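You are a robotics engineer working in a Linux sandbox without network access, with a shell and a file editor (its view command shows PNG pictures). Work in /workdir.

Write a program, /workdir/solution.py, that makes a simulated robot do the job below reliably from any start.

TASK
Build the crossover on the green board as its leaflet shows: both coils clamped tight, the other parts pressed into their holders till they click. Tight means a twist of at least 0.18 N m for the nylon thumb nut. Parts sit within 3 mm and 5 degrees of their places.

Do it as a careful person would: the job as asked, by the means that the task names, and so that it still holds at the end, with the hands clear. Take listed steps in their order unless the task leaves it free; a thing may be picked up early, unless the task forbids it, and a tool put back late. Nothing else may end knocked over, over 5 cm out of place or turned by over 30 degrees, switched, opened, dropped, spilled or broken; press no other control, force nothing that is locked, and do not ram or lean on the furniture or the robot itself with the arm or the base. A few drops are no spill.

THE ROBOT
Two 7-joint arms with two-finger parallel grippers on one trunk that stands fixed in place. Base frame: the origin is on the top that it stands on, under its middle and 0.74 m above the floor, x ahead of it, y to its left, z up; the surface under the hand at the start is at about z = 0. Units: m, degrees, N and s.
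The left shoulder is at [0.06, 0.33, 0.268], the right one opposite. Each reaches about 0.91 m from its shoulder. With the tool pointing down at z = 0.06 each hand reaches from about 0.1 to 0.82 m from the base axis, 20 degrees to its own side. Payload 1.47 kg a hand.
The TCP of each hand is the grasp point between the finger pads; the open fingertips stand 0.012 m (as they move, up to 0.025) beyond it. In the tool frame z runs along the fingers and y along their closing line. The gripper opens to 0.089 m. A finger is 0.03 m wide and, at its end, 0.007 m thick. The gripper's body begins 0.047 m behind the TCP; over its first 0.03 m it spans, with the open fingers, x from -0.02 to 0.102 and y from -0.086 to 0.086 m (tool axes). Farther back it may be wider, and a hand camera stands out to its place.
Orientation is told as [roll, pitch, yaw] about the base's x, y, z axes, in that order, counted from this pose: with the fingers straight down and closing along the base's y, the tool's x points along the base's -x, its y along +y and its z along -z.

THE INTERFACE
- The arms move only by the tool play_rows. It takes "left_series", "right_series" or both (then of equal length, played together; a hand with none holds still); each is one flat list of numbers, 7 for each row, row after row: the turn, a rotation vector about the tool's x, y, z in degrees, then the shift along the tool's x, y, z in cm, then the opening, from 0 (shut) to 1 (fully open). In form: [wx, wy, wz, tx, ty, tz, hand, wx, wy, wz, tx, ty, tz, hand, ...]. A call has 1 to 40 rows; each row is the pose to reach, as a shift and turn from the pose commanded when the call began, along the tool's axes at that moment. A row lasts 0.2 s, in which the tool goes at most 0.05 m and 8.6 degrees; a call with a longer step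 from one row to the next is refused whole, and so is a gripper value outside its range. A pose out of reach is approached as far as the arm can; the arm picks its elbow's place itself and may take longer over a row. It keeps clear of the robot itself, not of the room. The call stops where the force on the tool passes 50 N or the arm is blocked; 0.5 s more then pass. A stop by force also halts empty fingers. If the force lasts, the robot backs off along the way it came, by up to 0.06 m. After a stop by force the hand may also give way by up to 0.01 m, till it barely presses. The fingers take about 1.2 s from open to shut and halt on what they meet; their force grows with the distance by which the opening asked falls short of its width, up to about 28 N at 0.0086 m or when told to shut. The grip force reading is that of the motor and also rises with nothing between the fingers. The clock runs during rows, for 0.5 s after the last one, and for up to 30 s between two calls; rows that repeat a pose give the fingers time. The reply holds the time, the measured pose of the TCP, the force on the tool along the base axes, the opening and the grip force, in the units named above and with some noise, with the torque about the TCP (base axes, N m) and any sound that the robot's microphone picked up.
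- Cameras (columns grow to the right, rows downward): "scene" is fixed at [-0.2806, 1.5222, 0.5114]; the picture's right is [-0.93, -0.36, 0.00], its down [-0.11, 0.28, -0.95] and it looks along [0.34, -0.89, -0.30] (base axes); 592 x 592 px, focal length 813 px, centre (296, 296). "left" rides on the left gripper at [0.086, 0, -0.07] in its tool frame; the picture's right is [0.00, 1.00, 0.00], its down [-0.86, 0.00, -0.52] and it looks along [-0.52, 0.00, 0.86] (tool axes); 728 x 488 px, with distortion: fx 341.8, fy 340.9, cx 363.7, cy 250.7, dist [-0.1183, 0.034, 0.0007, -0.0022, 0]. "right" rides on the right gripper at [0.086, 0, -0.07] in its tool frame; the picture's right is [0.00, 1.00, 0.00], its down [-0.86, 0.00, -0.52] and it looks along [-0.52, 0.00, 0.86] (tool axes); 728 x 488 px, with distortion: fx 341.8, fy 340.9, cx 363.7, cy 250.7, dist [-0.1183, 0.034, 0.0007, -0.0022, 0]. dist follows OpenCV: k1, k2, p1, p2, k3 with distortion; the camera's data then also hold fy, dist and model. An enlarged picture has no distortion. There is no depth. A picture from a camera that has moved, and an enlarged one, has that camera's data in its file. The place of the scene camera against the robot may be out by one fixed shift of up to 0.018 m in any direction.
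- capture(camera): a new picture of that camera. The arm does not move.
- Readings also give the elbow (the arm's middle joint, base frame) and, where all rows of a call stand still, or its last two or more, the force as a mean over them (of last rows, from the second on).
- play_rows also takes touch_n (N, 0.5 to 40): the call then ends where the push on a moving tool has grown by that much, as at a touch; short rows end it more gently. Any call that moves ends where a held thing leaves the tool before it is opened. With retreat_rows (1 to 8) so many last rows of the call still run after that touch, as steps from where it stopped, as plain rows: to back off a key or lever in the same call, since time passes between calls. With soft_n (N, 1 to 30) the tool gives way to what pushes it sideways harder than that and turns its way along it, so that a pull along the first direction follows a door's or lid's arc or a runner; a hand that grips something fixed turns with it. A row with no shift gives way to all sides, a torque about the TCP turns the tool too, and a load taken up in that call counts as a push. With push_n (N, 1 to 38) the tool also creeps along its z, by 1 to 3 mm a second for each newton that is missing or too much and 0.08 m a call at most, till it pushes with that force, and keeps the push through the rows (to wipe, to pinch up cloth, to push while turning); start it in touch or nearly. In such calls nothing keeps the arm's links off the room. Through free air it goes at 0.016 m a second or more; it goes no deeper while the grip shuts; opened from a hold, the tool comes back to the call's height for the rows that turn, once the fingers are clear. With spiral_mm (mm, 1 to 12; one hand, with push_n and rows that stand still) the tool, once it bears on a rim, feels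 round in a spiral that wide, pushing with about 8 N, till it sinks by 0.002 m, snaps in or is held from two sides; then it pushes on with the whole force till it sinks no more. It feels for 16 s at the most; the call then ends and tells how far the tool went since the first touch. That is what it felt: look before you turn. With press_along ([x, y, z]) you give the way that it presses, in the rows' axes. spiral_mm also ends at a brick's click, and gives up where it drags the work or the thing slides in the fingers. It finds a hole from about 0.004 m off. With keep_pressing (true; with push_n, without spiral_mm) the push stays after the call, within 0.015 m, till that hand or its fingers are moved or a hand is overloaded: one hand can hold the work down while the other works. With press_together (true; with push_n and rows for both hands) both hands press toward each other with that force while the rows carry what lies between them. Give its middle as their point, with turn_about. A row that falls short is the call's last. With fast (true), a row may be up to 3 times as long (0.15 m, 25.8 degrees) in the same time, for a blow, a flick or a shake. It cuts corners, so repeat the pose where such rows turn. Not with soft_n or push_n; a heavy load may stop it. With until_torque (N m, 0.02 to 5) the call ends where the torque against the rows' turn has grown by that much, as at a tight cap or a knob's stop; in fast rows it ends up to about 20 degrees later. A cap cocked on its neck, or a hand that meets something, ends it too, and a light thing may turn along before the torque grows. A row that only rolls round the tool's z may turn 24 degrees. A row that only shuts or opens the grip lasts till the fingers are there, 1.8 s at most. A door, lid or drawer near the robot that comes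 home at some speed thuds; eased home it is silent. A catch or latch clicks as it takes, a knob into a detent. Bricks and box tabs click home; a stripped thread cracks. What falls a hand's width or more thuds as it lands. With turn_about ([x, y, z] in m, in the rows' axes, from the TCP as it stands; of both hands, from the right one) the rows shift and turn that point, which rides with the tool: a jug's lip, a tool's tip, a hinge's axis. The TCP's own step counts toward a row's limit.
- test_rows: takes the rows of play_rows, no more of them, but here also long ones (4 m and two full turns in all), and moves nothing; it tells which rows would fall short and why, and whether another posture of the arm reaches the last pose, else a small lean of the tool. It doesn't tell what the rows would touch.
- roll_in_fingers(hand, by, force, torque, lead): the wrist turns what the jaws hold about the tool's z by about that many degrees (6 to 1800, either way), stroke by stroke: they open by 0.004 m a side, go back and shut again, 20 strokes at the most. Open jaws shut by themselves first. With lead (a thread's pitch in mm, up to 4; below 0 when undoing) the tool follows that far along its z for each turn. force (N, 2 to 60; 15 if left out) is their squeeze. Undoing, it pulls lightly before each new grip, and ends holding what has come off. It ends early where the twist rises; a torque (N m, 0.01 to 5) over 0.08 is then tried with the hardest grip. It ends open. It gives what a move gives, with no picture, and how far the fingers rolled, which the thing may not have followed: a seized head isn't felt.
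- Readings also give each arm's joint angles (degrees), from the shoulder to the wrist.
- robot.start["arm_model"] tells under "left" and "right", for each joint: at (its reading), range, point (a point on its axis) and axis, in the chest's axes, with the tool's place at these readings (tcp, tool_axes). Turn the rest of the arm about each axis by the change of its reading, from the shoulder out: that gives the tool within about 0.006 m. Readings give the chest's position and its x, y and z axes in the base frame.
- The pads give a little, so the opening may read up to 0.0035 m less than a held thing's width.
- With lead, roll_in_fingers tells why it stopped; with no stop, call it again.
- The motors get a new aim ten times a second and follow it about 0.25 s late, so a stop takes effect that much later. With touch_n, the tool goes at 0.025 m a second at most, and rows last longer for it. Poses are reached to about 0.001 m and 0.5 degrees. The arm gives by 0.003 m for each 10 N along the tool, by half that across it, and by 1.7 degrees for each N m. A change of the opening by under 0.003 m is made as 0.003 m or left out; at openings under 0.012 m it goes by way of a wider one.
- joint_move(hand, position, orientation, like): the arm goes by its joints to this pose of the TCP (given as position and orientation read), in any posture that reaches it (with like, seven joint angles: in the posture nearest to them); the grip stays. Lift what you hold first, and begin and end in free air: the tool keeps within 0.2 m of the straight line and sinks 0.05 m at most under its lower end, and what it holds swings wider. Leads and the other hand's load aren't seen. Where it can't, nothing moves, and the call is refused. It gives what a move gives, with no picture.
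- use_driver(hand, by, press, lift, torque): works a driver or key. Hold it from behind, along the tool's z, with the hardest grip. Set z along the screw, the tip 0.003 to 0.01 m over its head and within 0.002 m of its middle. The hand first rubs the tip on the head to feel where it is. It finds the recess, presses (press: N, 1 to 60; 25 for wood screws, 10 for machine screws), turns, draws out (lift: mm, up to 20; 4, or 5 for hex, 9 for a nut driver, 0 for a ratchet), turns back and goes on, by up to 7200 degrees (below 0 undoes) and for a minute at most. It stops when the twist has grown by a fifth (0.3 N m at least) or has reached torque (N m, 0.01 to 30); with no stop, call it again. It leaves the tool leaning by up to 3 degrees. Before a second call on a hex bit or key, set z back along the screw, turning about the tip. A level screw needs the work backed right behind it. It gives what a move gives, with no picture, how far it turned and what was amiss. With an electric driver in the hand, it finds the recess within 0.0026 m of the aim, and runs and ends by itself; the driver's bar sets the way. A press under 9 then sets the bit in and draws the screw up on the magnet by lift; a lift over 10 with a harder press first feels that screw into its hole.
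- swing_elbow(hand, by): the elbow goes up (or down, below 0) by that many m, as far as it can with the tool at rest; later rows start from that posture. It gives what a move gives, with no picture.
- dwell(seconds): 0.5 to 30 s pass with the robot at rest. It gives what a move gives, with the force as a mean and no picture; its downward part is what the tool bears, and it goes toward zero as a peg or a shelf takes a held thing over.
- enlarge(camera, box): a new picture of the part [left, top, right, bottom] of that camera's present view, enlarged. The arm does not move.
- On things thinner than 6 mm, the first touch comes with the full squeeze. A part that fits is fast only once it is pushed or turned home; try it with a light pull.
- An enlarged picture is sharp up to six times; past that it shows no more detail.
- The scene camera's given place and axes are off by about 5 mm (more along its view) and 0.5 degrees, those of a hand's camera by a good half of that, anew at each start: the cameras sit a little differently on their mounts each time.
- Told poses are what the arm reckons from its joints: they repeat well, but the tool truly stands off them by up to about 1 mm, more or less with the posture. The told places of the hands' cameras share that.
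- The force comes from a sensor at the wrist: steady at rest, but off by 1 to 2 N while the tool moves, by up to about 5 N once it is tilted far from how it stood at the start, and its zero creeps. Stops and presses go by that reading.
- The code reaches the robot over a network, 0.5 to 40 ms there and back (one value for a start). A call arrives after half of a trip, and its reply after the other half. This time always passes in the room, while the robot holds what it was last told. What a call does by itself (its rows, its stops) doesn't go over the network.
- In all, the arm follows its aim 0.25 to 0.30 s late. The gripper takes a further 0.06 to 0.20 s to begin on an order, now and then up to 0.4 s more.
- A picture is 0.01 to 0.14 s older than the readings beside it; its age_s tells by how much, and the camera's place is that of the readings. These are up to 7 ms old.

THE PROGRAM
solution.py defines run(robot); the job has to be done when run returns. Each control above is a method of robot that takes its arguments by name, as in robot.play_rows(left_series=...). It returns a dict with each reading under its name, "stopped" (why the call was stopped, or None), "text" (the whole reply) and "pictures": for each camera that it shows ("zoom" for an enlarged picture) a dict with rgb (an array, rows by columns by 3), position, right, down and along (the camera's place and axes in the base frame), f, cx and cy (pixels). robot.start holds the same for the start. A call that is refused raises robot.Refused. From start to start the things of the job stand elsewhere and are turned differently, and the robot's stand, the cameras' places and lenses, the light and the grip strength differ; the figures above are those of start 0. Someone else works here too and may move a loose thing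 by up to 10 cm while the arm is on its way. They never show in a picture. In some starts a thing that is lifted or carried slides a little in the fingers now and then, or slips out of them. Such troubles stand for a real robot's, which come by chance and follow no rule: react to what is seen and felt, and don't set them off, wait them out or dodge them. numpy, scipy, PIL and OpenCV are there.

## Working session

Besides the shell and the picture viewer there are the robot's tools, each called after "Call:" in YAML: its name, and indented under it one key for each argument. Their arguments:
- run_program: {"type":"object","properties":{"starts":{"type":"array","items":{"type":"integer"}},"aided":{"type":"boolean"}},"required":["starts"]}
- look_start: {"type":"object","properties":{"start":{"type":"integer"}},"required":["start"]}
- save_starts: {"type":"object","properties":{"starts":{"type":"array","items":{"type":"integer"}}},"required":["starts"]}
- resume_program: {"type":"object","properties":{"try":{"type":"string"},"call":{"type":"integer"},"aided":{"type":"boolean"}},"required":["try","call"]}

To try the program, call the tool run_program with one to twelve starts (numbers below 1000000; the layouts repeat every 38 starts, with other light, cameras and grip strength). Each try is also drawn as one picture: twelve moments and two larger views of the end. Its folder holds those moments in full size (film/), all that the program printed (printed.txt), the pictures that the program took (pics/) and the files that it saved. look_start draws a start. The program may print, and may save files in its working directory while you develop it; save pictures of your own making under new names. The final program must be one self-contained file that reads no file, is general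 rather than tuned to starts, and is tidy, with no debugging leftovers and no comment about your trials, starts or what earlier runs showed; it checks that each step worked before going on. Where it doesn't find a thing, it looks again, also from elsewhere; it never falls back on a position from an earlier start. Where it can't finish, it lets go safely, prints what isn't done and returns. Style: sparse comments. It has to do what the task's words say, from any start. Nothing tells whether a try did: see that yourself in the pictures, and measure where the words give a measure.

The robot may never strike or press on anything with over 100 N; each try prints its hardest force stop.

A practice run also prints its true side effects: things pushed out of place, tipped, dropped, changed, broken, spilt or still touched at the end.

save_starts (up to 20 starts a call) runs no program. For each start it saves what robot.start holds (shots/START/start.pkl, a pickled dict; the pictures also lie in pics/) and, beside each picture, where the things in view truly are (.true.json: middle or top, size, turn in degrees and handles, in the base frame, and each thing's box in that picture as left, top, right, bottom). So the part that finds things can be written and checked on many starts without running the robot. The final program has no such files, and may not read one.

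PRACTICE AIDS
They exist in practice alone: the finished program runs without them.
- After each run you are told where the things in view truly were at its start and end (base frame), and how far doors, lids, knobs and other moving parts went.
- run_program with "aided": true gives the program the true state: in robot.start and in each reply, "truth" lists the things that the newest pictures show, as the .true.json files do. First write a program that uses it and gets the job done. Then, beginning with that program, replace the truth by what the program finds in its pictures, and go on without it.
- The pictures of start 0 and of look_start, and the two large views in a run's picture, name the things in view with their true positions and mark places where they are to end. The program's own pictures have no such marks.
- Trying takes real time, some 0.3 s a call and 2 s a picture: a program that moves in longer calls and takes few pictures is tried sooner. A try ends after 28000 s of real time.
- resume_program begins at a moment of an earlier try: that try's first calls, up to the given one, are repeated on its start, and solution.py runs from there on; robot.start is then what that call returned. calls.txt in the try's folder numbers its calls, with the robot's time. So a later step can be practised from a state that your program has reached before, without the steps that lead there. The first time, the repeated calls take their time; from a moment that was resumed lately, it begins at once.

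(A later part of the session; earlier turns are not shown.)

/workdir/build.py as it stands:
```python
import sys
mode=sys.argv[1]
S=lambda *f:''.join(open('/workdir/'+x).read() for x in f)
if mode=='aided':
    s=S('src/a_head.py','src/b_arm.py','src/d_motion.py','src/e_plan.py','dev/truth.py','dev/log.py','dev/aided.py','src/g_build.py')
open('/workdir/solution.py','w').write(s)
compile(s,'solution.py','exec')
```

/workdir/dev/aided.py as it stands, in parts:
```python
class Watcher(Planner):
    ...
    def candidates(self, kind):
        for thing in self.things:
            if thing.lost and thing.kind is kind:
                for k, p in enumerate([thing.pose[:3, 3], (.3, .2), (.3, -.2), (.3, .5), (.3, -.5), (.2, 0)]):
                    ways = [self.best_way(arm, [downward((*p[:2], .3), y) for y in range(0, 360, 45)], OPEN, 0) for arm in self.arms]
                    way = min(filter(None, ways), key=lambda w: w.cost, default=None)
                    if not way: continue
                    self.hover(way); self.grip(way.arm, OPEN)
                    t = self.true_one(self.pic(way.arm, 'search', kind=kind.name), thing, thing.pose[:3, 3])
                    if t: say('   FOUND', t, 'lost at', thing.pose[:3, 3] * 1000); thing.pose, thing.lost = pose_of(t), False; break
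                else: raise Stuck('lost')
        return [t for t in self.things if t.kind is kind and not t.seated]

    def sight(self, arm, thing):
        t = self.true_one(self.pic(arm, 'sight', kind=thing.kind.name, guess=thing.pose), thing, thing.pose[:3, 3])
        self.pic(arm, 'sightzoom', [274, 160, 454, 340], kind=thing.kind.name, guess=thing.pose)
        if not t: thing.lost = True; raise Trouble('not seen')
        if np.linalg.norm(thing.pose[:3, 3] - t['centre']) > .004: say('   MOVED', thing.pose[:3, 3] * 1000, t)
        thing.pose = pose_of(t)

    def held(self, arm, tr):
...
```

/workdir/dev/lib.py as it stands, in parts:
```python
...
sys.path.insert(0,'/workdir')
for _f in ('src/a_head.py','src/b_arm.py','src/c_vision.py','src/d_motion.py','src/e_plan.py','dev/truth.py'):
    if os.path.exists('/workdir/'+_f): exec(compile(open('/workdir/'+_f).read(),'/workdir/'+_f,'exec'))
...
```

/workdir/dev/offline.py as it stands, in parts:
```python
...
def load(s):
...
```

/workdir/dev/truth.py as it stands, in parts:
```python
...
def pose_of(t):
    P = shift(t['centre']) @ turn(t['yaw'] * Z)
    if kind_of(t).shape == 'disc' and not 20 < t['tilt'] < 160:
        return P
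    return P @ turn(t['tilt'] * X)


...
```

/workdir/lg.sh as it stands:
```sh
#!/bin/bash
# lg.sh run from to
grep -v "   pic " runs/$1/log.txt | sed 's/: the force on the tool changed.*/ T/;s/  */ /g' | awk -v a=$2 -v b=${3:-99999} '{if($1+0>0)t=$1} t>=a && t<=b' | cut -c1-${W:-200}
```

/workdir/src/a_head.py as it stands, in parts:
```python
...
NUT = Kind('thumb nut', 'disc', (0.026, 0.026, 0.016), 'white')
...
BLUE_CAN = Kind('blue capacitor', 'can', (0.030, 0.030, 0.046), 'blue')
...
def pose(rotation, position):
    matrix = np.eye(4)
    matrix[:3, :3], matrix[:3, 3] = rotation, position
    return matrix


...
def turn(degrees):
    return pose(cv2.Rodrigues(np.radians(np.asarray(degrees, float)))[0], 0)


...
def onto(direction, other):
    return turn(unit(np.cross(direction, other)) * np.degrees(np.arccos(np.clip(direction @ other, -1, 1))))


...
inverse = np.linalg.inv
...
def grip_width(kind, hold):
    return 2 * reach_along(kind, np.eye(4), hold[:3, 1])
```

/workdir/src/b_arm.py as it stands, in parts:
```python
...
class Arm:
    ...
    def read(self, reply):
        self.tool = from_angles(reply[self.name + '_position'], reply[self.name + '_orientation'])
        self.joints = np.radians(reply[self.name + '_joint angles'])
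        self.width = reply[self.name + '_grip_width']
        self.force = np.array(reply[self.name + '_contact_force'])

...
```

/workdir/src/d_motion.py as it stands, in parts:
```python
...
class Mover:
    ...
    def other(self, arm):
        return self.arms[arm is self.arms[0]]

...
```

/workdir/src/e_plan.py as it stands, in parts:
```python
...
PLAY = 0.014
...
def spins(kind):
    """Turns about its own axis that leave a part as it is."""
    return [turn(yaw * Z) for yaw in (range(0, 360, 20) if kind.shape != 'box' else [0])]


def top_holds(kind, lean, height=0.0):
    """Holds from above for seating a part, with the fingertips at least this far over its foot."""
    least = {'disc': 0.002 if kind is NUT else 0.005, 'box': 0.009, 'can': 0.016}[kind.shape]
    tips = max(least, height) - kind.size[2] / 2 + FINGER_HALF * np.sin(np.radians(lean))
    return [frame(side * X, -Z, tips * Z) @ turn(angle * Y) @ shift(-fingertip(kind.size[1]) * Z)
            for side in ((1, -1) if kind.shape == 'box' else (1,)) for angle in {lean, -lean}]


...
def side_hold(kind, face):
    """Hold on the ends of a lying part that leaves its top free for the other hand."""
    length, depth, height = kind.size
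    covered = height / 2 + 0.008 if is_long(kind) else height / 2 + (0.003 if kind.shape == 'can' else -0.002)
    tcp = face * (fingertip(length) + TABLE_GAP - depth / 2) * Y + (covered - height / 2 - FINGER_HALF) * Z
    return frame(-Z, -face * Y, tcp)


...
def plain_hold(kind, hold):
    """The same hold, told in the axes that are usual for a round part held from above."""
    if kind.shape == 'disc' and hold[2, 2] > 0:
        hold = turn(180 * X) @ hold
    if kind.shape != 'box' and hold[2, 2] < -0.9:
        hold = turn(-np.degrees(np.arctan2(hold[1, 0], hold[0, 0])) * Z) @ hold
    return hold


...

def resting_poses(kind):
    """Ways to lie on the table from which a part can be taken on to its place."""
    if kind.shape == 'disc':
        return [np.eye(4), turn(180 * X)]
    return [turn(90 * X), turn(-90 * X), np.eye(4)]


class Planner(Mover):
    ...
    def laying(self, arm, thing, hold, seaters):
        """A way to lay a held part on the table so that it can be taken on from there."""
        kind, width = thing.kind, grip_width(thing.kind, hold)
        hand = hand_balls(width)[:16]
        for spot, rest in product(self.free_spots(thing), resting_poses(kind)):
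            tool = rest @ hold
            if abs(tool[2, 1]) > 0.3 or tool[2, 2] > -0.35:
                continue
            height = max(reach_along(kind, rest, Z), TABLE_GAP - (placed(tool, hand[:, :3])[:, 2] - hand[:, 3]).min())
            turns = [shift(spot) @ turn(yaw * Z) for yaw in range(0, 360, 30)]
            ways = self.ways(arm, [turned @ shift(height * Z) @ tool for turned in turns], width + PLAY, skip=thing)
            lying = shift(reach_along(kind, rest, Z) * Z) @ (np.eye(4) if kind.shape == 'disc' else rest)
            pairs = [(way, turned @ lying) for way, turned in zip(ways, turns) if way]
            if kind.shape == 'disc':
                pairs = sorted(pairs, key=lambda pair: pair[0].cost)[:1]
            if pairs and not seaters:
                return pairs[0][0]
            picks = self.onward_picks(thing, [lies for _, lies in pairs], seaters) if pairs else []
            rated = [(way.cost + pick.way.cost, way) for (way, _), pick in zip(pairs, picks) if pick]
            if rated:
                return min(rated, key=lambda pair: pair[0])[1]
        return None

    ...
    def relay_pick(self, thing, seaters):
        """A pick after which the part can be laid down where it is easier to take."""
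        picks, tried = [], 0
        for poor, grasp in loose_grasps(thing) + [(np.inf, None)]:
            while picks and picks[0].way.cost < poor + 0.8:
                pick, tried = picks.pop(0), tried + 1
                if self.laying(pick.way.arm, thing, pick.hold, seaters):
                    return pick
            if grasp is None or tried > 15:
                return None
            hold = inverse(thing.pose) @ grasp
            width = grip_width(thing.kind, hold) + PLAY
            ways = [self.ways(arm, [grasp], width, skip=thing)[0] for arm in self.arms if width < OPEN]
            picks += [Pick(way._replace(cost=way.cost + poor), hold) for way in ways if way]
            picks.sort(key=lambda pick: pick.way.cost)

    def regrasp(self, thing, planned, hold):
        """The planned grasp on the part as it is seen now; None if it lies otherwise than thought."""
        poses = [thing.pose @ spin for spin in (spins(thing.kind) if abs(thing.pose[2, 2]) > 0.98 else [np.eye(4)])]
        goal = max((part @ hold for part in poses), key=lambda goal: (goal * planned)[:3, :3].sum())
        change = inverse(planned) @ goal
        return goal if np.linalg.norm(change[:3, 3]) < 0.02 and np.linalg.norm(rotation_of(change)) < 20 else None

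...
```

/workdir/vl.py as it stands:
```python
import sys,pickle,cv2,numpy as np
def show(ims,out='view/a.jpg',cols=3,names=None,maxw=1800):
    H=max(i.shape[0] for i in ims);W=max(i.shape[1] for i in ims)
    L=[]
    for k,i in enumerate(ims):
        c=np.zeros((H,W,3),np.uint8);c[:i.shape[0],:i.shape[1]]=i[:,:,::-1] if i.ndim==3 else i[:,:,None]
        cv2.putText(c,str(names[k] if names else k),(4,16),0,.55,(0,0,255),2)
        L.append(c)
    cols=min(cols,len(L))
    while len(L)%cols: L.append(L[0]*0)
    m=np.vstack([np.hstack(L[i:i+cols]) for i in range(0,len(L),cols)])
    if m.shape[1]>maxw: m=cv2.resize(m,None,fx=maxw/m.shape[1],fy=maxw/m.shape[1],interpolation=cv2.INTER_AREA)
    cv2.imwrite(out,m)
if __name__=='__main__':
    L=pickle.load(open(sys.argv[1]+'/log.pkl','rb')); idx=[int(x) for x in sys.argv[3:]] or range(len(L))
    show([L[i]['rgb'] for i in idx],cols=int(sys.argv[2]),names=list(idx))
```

```bash
cd /workdir && grep -n "C1\|MOVED\|SLID" runs/020_start1/log.txt | head; W=230 ./lg.sh 020_start1 800 | head -70
```

```text
178:   inhand green resistor [-1.3 -0.4  2.2] tilt 1 exp 0 SLID
392:   inhand blue capacitor [-0.1  0.9 -7.4] tilt 179 exp 0 SLID
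400:   inhand blue capacitor [-1.  -0.3 -6.2] tilt 180 exp 0 SLID
 801.1 play_ l {'push_n': 10} [ 288.7 -115.9 62.2] F [-1.1 5. 11.1] w16.0 g28 heard: snap
 802.6 play_ l [ 289.3 -115.8 62.1] F [ 0. -0.3 -0.2] w24.1 g0 
 803.8 play_ l [ 288.3 -115.1 142.3] F [-0.2 -0.4 -0.3] w24.1 g0 
 806.1 joint l [ 222.5 -229.8 113.8] F [ 0.1 -0.4 -0.2] w24.1 g0 [72, 24, -1, 108, 19, 41, 112] 
 807.3 play_ l [ 222.4 -229.3 113.8] F [ 0. -0.4 -0.3] w44.0 g0 
 808.1 play_ l [ 222.4 -229.3 113.9] F [ 0. -0.5 -0.3] w44.0 g0 
 812.1 play_ l {'touch_n': 5} [ 215.7 -238.2 30.1] F [-0.2 -0.2 -0.3] w44.0 g0 
 813.5 play_ l [ 215.8 -238.4 30.3] F [-0.4 0. 2.3] w30.0 g28 
 814.6 play_ l [ 222.6 -228.9 113.6] F [ 0. -0.1 -0.9] w30.0 g28 
 inhand blue capacitor [-0.1 -0.7 -0.5] tilt 90 exp 90 
 817.6 joint l [348.5 208.3 122.4] F [-0.1 -0.4 -0.6] w30.0 g28 [16, -12, 0, 147, 13, 58, 34] 
 818.4 joint l [351.1 226.7 114.1] F [-0.1 -0.3 -0.6] w30.0 g28 [14, -12, -1, 149, 12, 55, 35] 
 819.4 play_ l [342. 220.8 60. ] F [-0.4 -0.2 -0.8] w30.0 g28 
 822.4 play_ l {'touch_n': 3} [342.2 220.6 30.2] F [-0.6 -0.3 0.6] w30.0 g28 stopped in row 13 (left hand) T
 823.6 play_ l [342.3 220.6 30.2] F [0. 0. 0.] w44.5 g0 
 824.7 play_ l [351.1 226.9 114.6] F [-0.1 -0.2 -0.4] w44.5 g0 
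 826.2 joint l [351.1 225.4 111.6] F [-0.1 -0.3 -0.2] w44.5 g0 [20, -20, 0, 158, 0, 42, 50] 
 826.9 play_ l [351.1 225.7 111.5] F [-0.2 -0.2 -0.2] w44.5 g0 
 830.0 joint l [239.7 539.5 400.8] F [ 0. -0.1 -0.1] w44.5 g0 [-50, -37, 0, 121, 0, 96, -60] 
 832.7 joint r [ 492.9 -215.1 304. ] F [ 0.1 0.2 -0.2] w45.9 g0 [9, -5, 6, 110, 0, 77, -108] 
 835.2 joint r [329.6 215.3 111.8] F [ 0.2 0.1 -0.1] w45.9 g0 [62, 33, 3, 90, -2, 56, -145] 
 837.3 play_ r [328.4 216.1 112. ] F [ 0.4 0. -0.3] w42.8 g0 
 838.2 play_ r [328.6 216. 111.9] F [ 0.3 0.1 -0.1] w42.8 g0 
 842.1 play_ r {'touch_n': 5} [328.6 215.7 26.9] F [ 0.2 0.2 -0.1] w42.8 g0 
 843.5 play_ r [328.6 215.8 27. ] F [ 0.1 0.2 -0.2] w29.1 g28 
 844.6 play_ r [328.6 215.9 111.5] F [ 0.3 0. -0.8] w29.1 g28 
 847.8 joint r [265.2 72.9 215.2] F [ 0.3 0.2 -0.9] w29.1 g28 [43, 10, 6, 109, 27, 81, -63] 
 850.5 joint r [288.4 -8.4 197.1] F [ 0.7 0.3 -0.8] w29.1 g28 [20, 22, -3, 128, 67, 104, 27] 
 851.3 play_ l [239.9 539.8 400.4] F [ 0. 0. -0.2] w44.5 g0 
 854.3 joint l [280.1 -0.7 287.8] F [ 0. 0.1 -0.2] w44.5 g0 [56, -16, 0, 123, 0, 72, -78] 
 inhand blue capacitor [-0.3 0.1 1.7] tilt 177 exp 0 
 855.1 play_ l [279.1 1. 287.6] F [-0.1 0. -0.2] w44.5 g0 
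 857.7 play_ l {'touch_n': 4} [279.5 0.8 240.7] F [ 0. -0.1 -0.3] w44.5 g0 
 859.0 play_ l [279.2 1.1 240.7] F [-0.4 0.1 0. ] w30.0 g28 
 860.2 play_ r [288.1 -8.6 197.3] F [ 0.6 0.3 -0.4] w43.1 g0 
 861.1 play_ r [330.8 -51.3 198.3] F [ 0.6 0.3 -0.7] w43.1 g0 
 864.1 joint r [ 239.3 -539.8 400.2] F [ 0.1 0.2 -0.2] w43.1 g0 [-50, -37, 0, 121, 0, 96, -60] 
 865.1 joint l [346.1 -18. 159.5] F [ 0. -0.1 -0.3] w30.0 g28 [53, 1, -2, 128, 0, 51, -80] 
 inhand blue capacitor [-0.1 0.1 -0.2] tilt 177 exp 0 
 866.2 play_ l [346. -17.6 94.7] F [-0.4 -0.4 -0.3] w30.0 g28 
 868.6 play_ l {'touch_n': 4} [346.1 -17.7 80.5] F [-0.2 -0.1 -0.1] w30.0 g27 stopped in row 10 (left hand) T
 870.4 play_ l {'push_n': 10} [346.6 -18.2 80.4] F [-3.2 3.6 8.5] w29.7 g28 
 872.1 play_ l {'push_n': 20} [346.8 -18.4 80.1] F [-5.2 6.4 18. ] w29.7 g28 
 873.9 play_ l {'push_n': 30} [346.8 -18.9 73.8] F [-8.9 9.3 26.3] w29.7 g28 
 875.0 play_ l [345.1 -17.6 147.2] F [-0.1 -0.1 -0.4] w29.7 g28 
 876.2 joint l [346.7 -17.6 159.3] F [-0.2 0. 0. ] w29.7 g28 [51, 1, 0, 127, 0, 51, -80] 
 inhand blue capacitor [-0.1 0.9 -7.4] tilt 179 exp 0 SLID
 877.2 play_ l [346.2 -18.3 87.5] F [-0.2 0.3 0. ] w29.7 g28 
 880.3 play_ l {'touch_n': 4} [345.9 -17.7 67.9] F [-0.3 0. 0.2] w29.7 g28 stopped in row 12 (left hand) T
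 882.0 play_ l {'push_n': 10} [346.4 -18.5 67.9] F [-2.8 3.1 8.3] w29.7 g28 
 883.8 play_ l {'push_n': 20} [346.5 -18.7 67.8] F [-6.1 5.9 18.6] w29.7 g28 
 885.6 play_ l {'push_n': 30} [346.5 -19.3 61.6] F [-8.4 8.8 26.1] w29.7 g28 
 886.7 play_ l [345.2 -16.6 140.1] F [-0.3 0.2 -0.3] w29.7 g28 
 inhand blue capacitor [-1. -0.3 -6.2] tilt 180 exp 0 SLID
 892.4 joint l [340.4 218.1 125.1] F [-0.1 -0.1 -0.1] w29.7 g28 [22, -24, 0, 159, 0, 46, -68] 
 894.2 play_ l [340.1 219.5 70. ] F [ 0. 0. -0.2] w29.7 g28 
 896.9 play_ l {'touch_n': 3} [340.2 219. 44.5] F [-0.1 -0.1 0.5] w29.7 g28 stopped in row 11 (left hand) T
 897.8 play_ l [340.2 219. 44.4] F [-0.1 0. -0.2] w43.7 g0 
 899.0 play_ l [339.8 219.3 125.6] F [ 0.1 -0.1 -0.3] w43.7 g0 
 900.3 joint l [340. 219.8 126.3] F [ 0.2 0. -0.3] w43.7 g0 [20, -25, 1, 159, 1, 46, -59] 
 901.1 play_ l [340.8 219.9 126.3] F [ 0. 0. -0.2] w43.7 g0 
 904.0 joint l [340.3 220. 299.3] F [-0.1 0. -0.2] w43.7 g0 [22, -35, -1, 136, 0, 79, -68] 
 905.6 play_ l [340.5 219.9 299.3] F [ 0. -0.1 -0.2] w88.8 g0 
 FOUND {'name': 'round capacitor', 'centre': [0.34, 0.22, 0.023], 'size': [0.03, 0.03, 0.046], 'yaw': -9.0, 'tilt': 180, 'foot_top_z': [0.0, 0.046]} lost at [340. 220. 23.]
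 907.7 joint l [340.5 219.9 299.3] F [ 0. 0. -0.3] w88.8 g0 [22, -35, -1, 136, 0, 79, -68] 
 908.4 play_ l [340.5 219.9 299.3] F [ 0.1 0. -0.3] w88.8 g0 
 FOUND {'name': 'round capacitor', 'centre': [0.34, 0.22, 0.023], 'size': [0.03, 0.03, 0.046], 'yaw': -9.0, 'tilt': 180, 'foot_top_z': [0.0, 0.046]} lost at [340. 220. 23.]
 910.4 joint l [340.5 219.9 299.3] F [ 0. -0.1 -0.3] w88.8 g0 [22, -35, -1, 136, 0, 79, -68] 
 911.2 play_ l [340.5 219.9 299.3] F [ 0.1 -0.2 -0.2] w88.8 g0 
 FOUND {'name': 'round capacitor', 'centre': [0.34, 0.22, 0.023], 'size': [0.03, 0.03, 0.046], 'yaw': -9.0, 'tilt': 180, 'foot_top_z': [0.0, 0.046]} lost at [340. 220. 23.]
```

```bash
cd /workdir && ls runs/020_start1/data | tail -32 | tr '\n' ' '; grep -n "pic\|inhand blue" runs/020_start1/log.txt | sed -n '/blue/,$p' | head -12 ; python3 - <<'E'
import pickle,glob
from vl import show
fs=sorted(glob.glob('runs/020_start1/data/*.pkl'))
L=[]
for f in fs:
    d=pickle.load(open(f,'rb'))
    if d.get('kind')=='blue capacitor' and d['tag']!='search' and d['tag']!='sight':
        L.append((f[-18:],d['pic']['rgb'])); print(f,[(t['centre'],t['yaw'],t['tilt']) for t in d['truth'] if t['size'][2]==.046])
show([l[1] for l in L[:8]],cols=4,names=[l[0] for l in L],maxw=1800)
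E
```

```text
078_sight.pkl 079_sightzoom.pkl 080_held.pkl 081_sight.pkl 082_sightzoom.pkl 083_sight.pkl 084_sightzoom.pkl 085_giver.pkl 086_taker.pkl 087_seat.pkl 088_seatzoom.pkl 089_seat.pkl 090_seatzoom.pkl 091_held.pkl 092_sight.pkl 093_sightzoom.pkl 094_search.pkl 095_search.pkl 096_search.pkl 097_search.pkl 098_search.pkl 099_search.pkl 100_search.pkl 101_search.pkl 102_search.pkl 103_search.pkl 104_search.pkl 105_search.pkl 106_search.pkl 107_search.pkl 108_search.pkl 109_search.pkl 345:   inhand blue capacitor [-0.1 -0.7 -0.5] tilt 90 exp 90 
354:   pic 81 sight
355:   pic 82 sightzoom
360:   pic 83 sight
361:   pic 84 sightzoom
370:   pic 85 giver
371:   pic 86 taker
372:   inhand blue capacitor [-0.3  0.1  1.7] tilt 177 exp 0 
380:   pic 87 seat
381:   pic 88 seatzoom
382:   inhand blue capacitor [-0.1  0.1 -0.2] tilt 177 exp 0 
390:   pic 89 seat
runs/020_start1/data/079_sightzoom.pkl [([0.215, -0.24, 0.015], -35.0, 90), ([0.3, -0.03, 0.035], -90.0, 0)]
runs/020_start1/data/080_held.pkl [([0.221, -0.23, 0.099], 133.0, 90), ([0.3, -0.03, 0.035], -90.0, 0)]
runs/020_start1/data/082_sightzoom.pkl [([0.339, 0.222, 0.015], 120.0, 90), ([0.3, -0.03, 0.035], -90.0, 0)]
runs/020_start1/data/084_sightzoom.pkl [([0.339, 0.222, 0.015], 120.0, 90), ([0.3, -0.03, 0.035], -90.0, 0)]
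runs/020_start1/data/085_giver.pkl [([0.279, 0.001, 0.21], -54.0, 177), ([0.3, -0.03, 0.035], -90.0, 0)]
runs/020_start1/data/086_taker.pkl [([0.279, 0.001, 0.21], -54.0, 177), ([0.3, -0.03, 0.035], -90.0, 0)]
runs/020_start1/data/087_seat.pkl [([0.346, -0.018, 0.129], -49.0, 177), ([0.3, -0.03, 0.035], -90.0, 0)]
runs/020_start1/data/088_seatzoom.pkl [([0.346, -0.018, 0.129], -49.0, 177), ([0.3, -0.03, 0.035], -90.0, 0)]
runs/020_start1/data/089_seat.pkl [([0.346, -0.017, 0.136], -49.0, 179), ([0.3, -0.03, 0.035], -90.0, 0)]
runs/020_start1/data/090_seatzoom.pkl [([0.347, -0.017, 0.136], -49.0, 179), ([0.3, -0.03, 0.035], -90.0, 0)]
runs/020_start1/data/091_held.pkl [([0.346, -0.016, 0.123], -49.0, 180), ([0.3, -0.03, 0.035], -90.0, 0)]
runs/020_start1/data/093_sightzoom.pkl [([0.34, 0.22, 0.023], -9.0, 180), ([0.3, -0.03, 0.035], -90.0, 0)]
```

View /workdir/view/a.jpg

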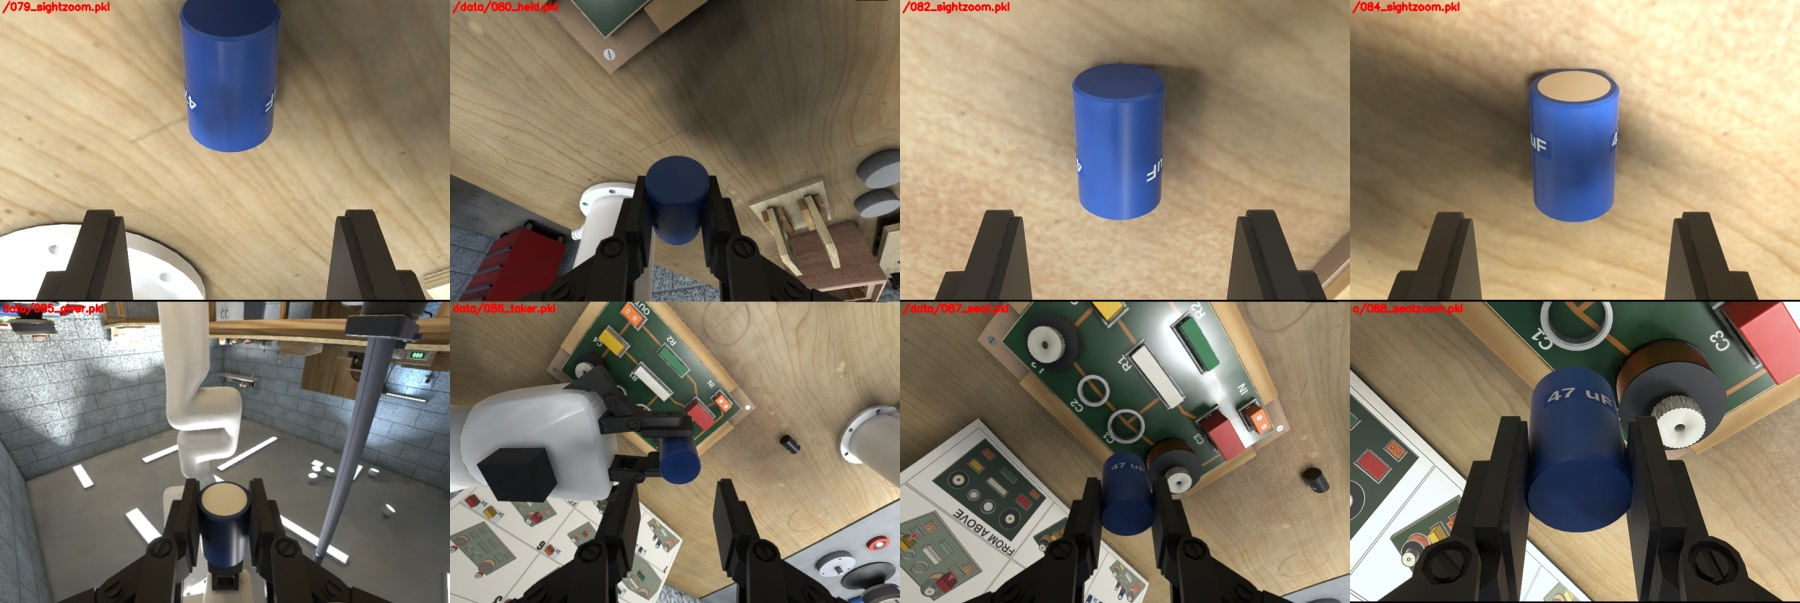

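```bash
cd /workdir && python3 - <<'E'
p='src/e_plan.py'; s=open(p).read()
s=s.replace('''    """The same hold, told in the axes that are usual for a round part held from above."""
    if kind.shape == 'disc' and hold[2, 2] > 0:
        hold = turn(180 * X) @ hold
    if kind.shape != 'box' and hold[2, 2] < -0.9:
        hold = turn(-np.degrees(np.arctan2(hold[1, 0], hold[0, 0])) * Z) @ hold
    return hold
''','''    """The same hold on a round part, told so that it closes along y from above and along x from the side."""
    if kind.shape == 'disc' and hold[2, 2] > 0:
        hold = turn(180 * X) @ hold
    if kind.shape == 'box' or abs(hold[2, 1]) > 0.5:
        return hold
    closing = np.degrees(np.arctan2(hold[1, 1], hold[0, 1]))
    wanted = -90 if hold[2, 2] < -0.9 else 180 * round(closing / 180)
    return turn((wanted - closing) * Z) @ hold
''')
s=s.replace('''def resting_poses(kind):
    """Ways to lie on the table from which a part can be taken on to its place."""
    if kind.shape == 'disc':
        return [np.eye(4), turn(180 * X)]
    return [turn(90 * X), turn(-90 * X), np.eye(4)]
''','''def resting_poses(kind, hold):
    """Ways to lay a held part on the table from which it can be taken on to its place."""
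    poses = [turn(angle * X) for angle in ((0, 180) if kind.shape == 'disc' else (90, -90, 0))]
    return [rest for rest in poses if abs((rest @ hold)[2, 1]) < 0.3 and (rest @ hold)[2, 2] < -0.35]
''')
s=s.replace('''resting_poses(kind)):
            tool = rest @ hold
            if abs(tool[2, 1]) > 0.3 or tool[2, 2] > -0.35:
                continue
''','''resting_poses(kind, hold)):
            tool = rest @ hold
''')
s=s.replace('''            hold = inverse(thing.pose) @ grasp
            width = grip_width(thing.kind, hold) + PLAY
''','''            hold = plain_hold(thing.kind, inverse(thing.pose) @ grasp)
            if not resting_poses(thing.kind, hold):
                continue
            width = grip_width(thing.kind, hold) + PLAY
''')
s=s.replace('''        poses = [thing.pose @ spin for spin in (spins(thing.kind) if abs(thing.pose[2, 2]) > 0.98 else [np.eye(4)])]
        goal = max((part @ hold for part in poses), key=lambda goal: (goal * planned)[:3, :3].sum())
        change''','''        goal = nearest_alike(thing.kind, thing.pose, planned @ inverse(hold)) @ hold
        change''')
s=s.replace('''def top_holds(''','''def nearest_alike(kind, matrix, other):
    """Of the poses in which a part looks the same, the one that is nearest to another."""
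    if kind.shape == 'box':
        return matrix
    axis = matrix[:3, 2] * (np.sign(matrix[:3, 2] @ other[:3, 2]) if kind.shape == 'disc' else 1)
    if axis @ other[:3, 2] < 0:
        return matrix
    return pose((onto(other[:3, 2], axis) @ other)[:3, :3], matrix[:3, 3])


def top_holds(''')
open(p,'w').write(s)
p='dev/aided.py'; s=open(p).read()
s=s.replace("        thing.pose = pose_of(t)\n","        thing.pose = pose_near(t, thing)\n").replace("thing.pose, thing.lost = pose_of(t), False","thing.pose, thing.lost = pose_near(t, thing), False")
s+='''
def pose_near(t, thing):
    P = pose_of(t)
    if thing.kind.shape == 'can' and 60 < t['tilt'] < 120 and P[:3, 2] @ thing.pose[:3, 2] < -.7: P = pose_of(dict(t, yaw=t['yaw'] + 180))
    return P
'''
open(p,'w').write(s)
E
python3 - <<'E'
import numpy as np
exec(open('/workdir/dev/lib.py').read())
for k in (NUT,BLUE_CAN):
    h=top_holds(k,0)[0]; print(h, plain_hold(k,turn(33*Z)@h))
print(side_hold(BLUE_CAN,1), plain_hold(BLUE_CAN,side_hold(BLUE_CAN,1)))
E
python3 build.py aided
```

```text
[[ 1.     0.     0.     0.   ]
 [ 0.    -1.     0.     0.   ]
 [ 0.     0.    -1.     0.019]
 [ 0.     0.     0.     1.   ]] [[ 1.     0.     0.     0.   ]
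 [ 0.    -1.     0.     0.   ]
 [ 0.     0.    -1.     0.019]
 [ 0.     0.     0.     1.   ]]
[[ 1.     0.     0.     0.   ]
 [ 0.    -1.     0.     0.   ]
 [ 0.     0.    -1.     0.018]
 [ 0.     0.     0.     1.   ]] [[ 1.     0.     0.     0.   ]
 [ 0.    -1.     0.     0.   ]
 [ 0.     0.    -1.     0.018]
 [ 0.     0.     0.     1.   ]]
[[-0.     1.    -0.     0.   ]
 [-0.     0.    -1.     0.012]
 [-1.     0.    -0.    -0.012]
 [ 0.     0.     0.     1.   ]] [[ 0.     1.     0.     0.   ]
 [ 0.     0.    -1.     0.012]
 [-1.     0.     0.    -0.012]
 [ 0.     0.     0.     1.   ]]
```

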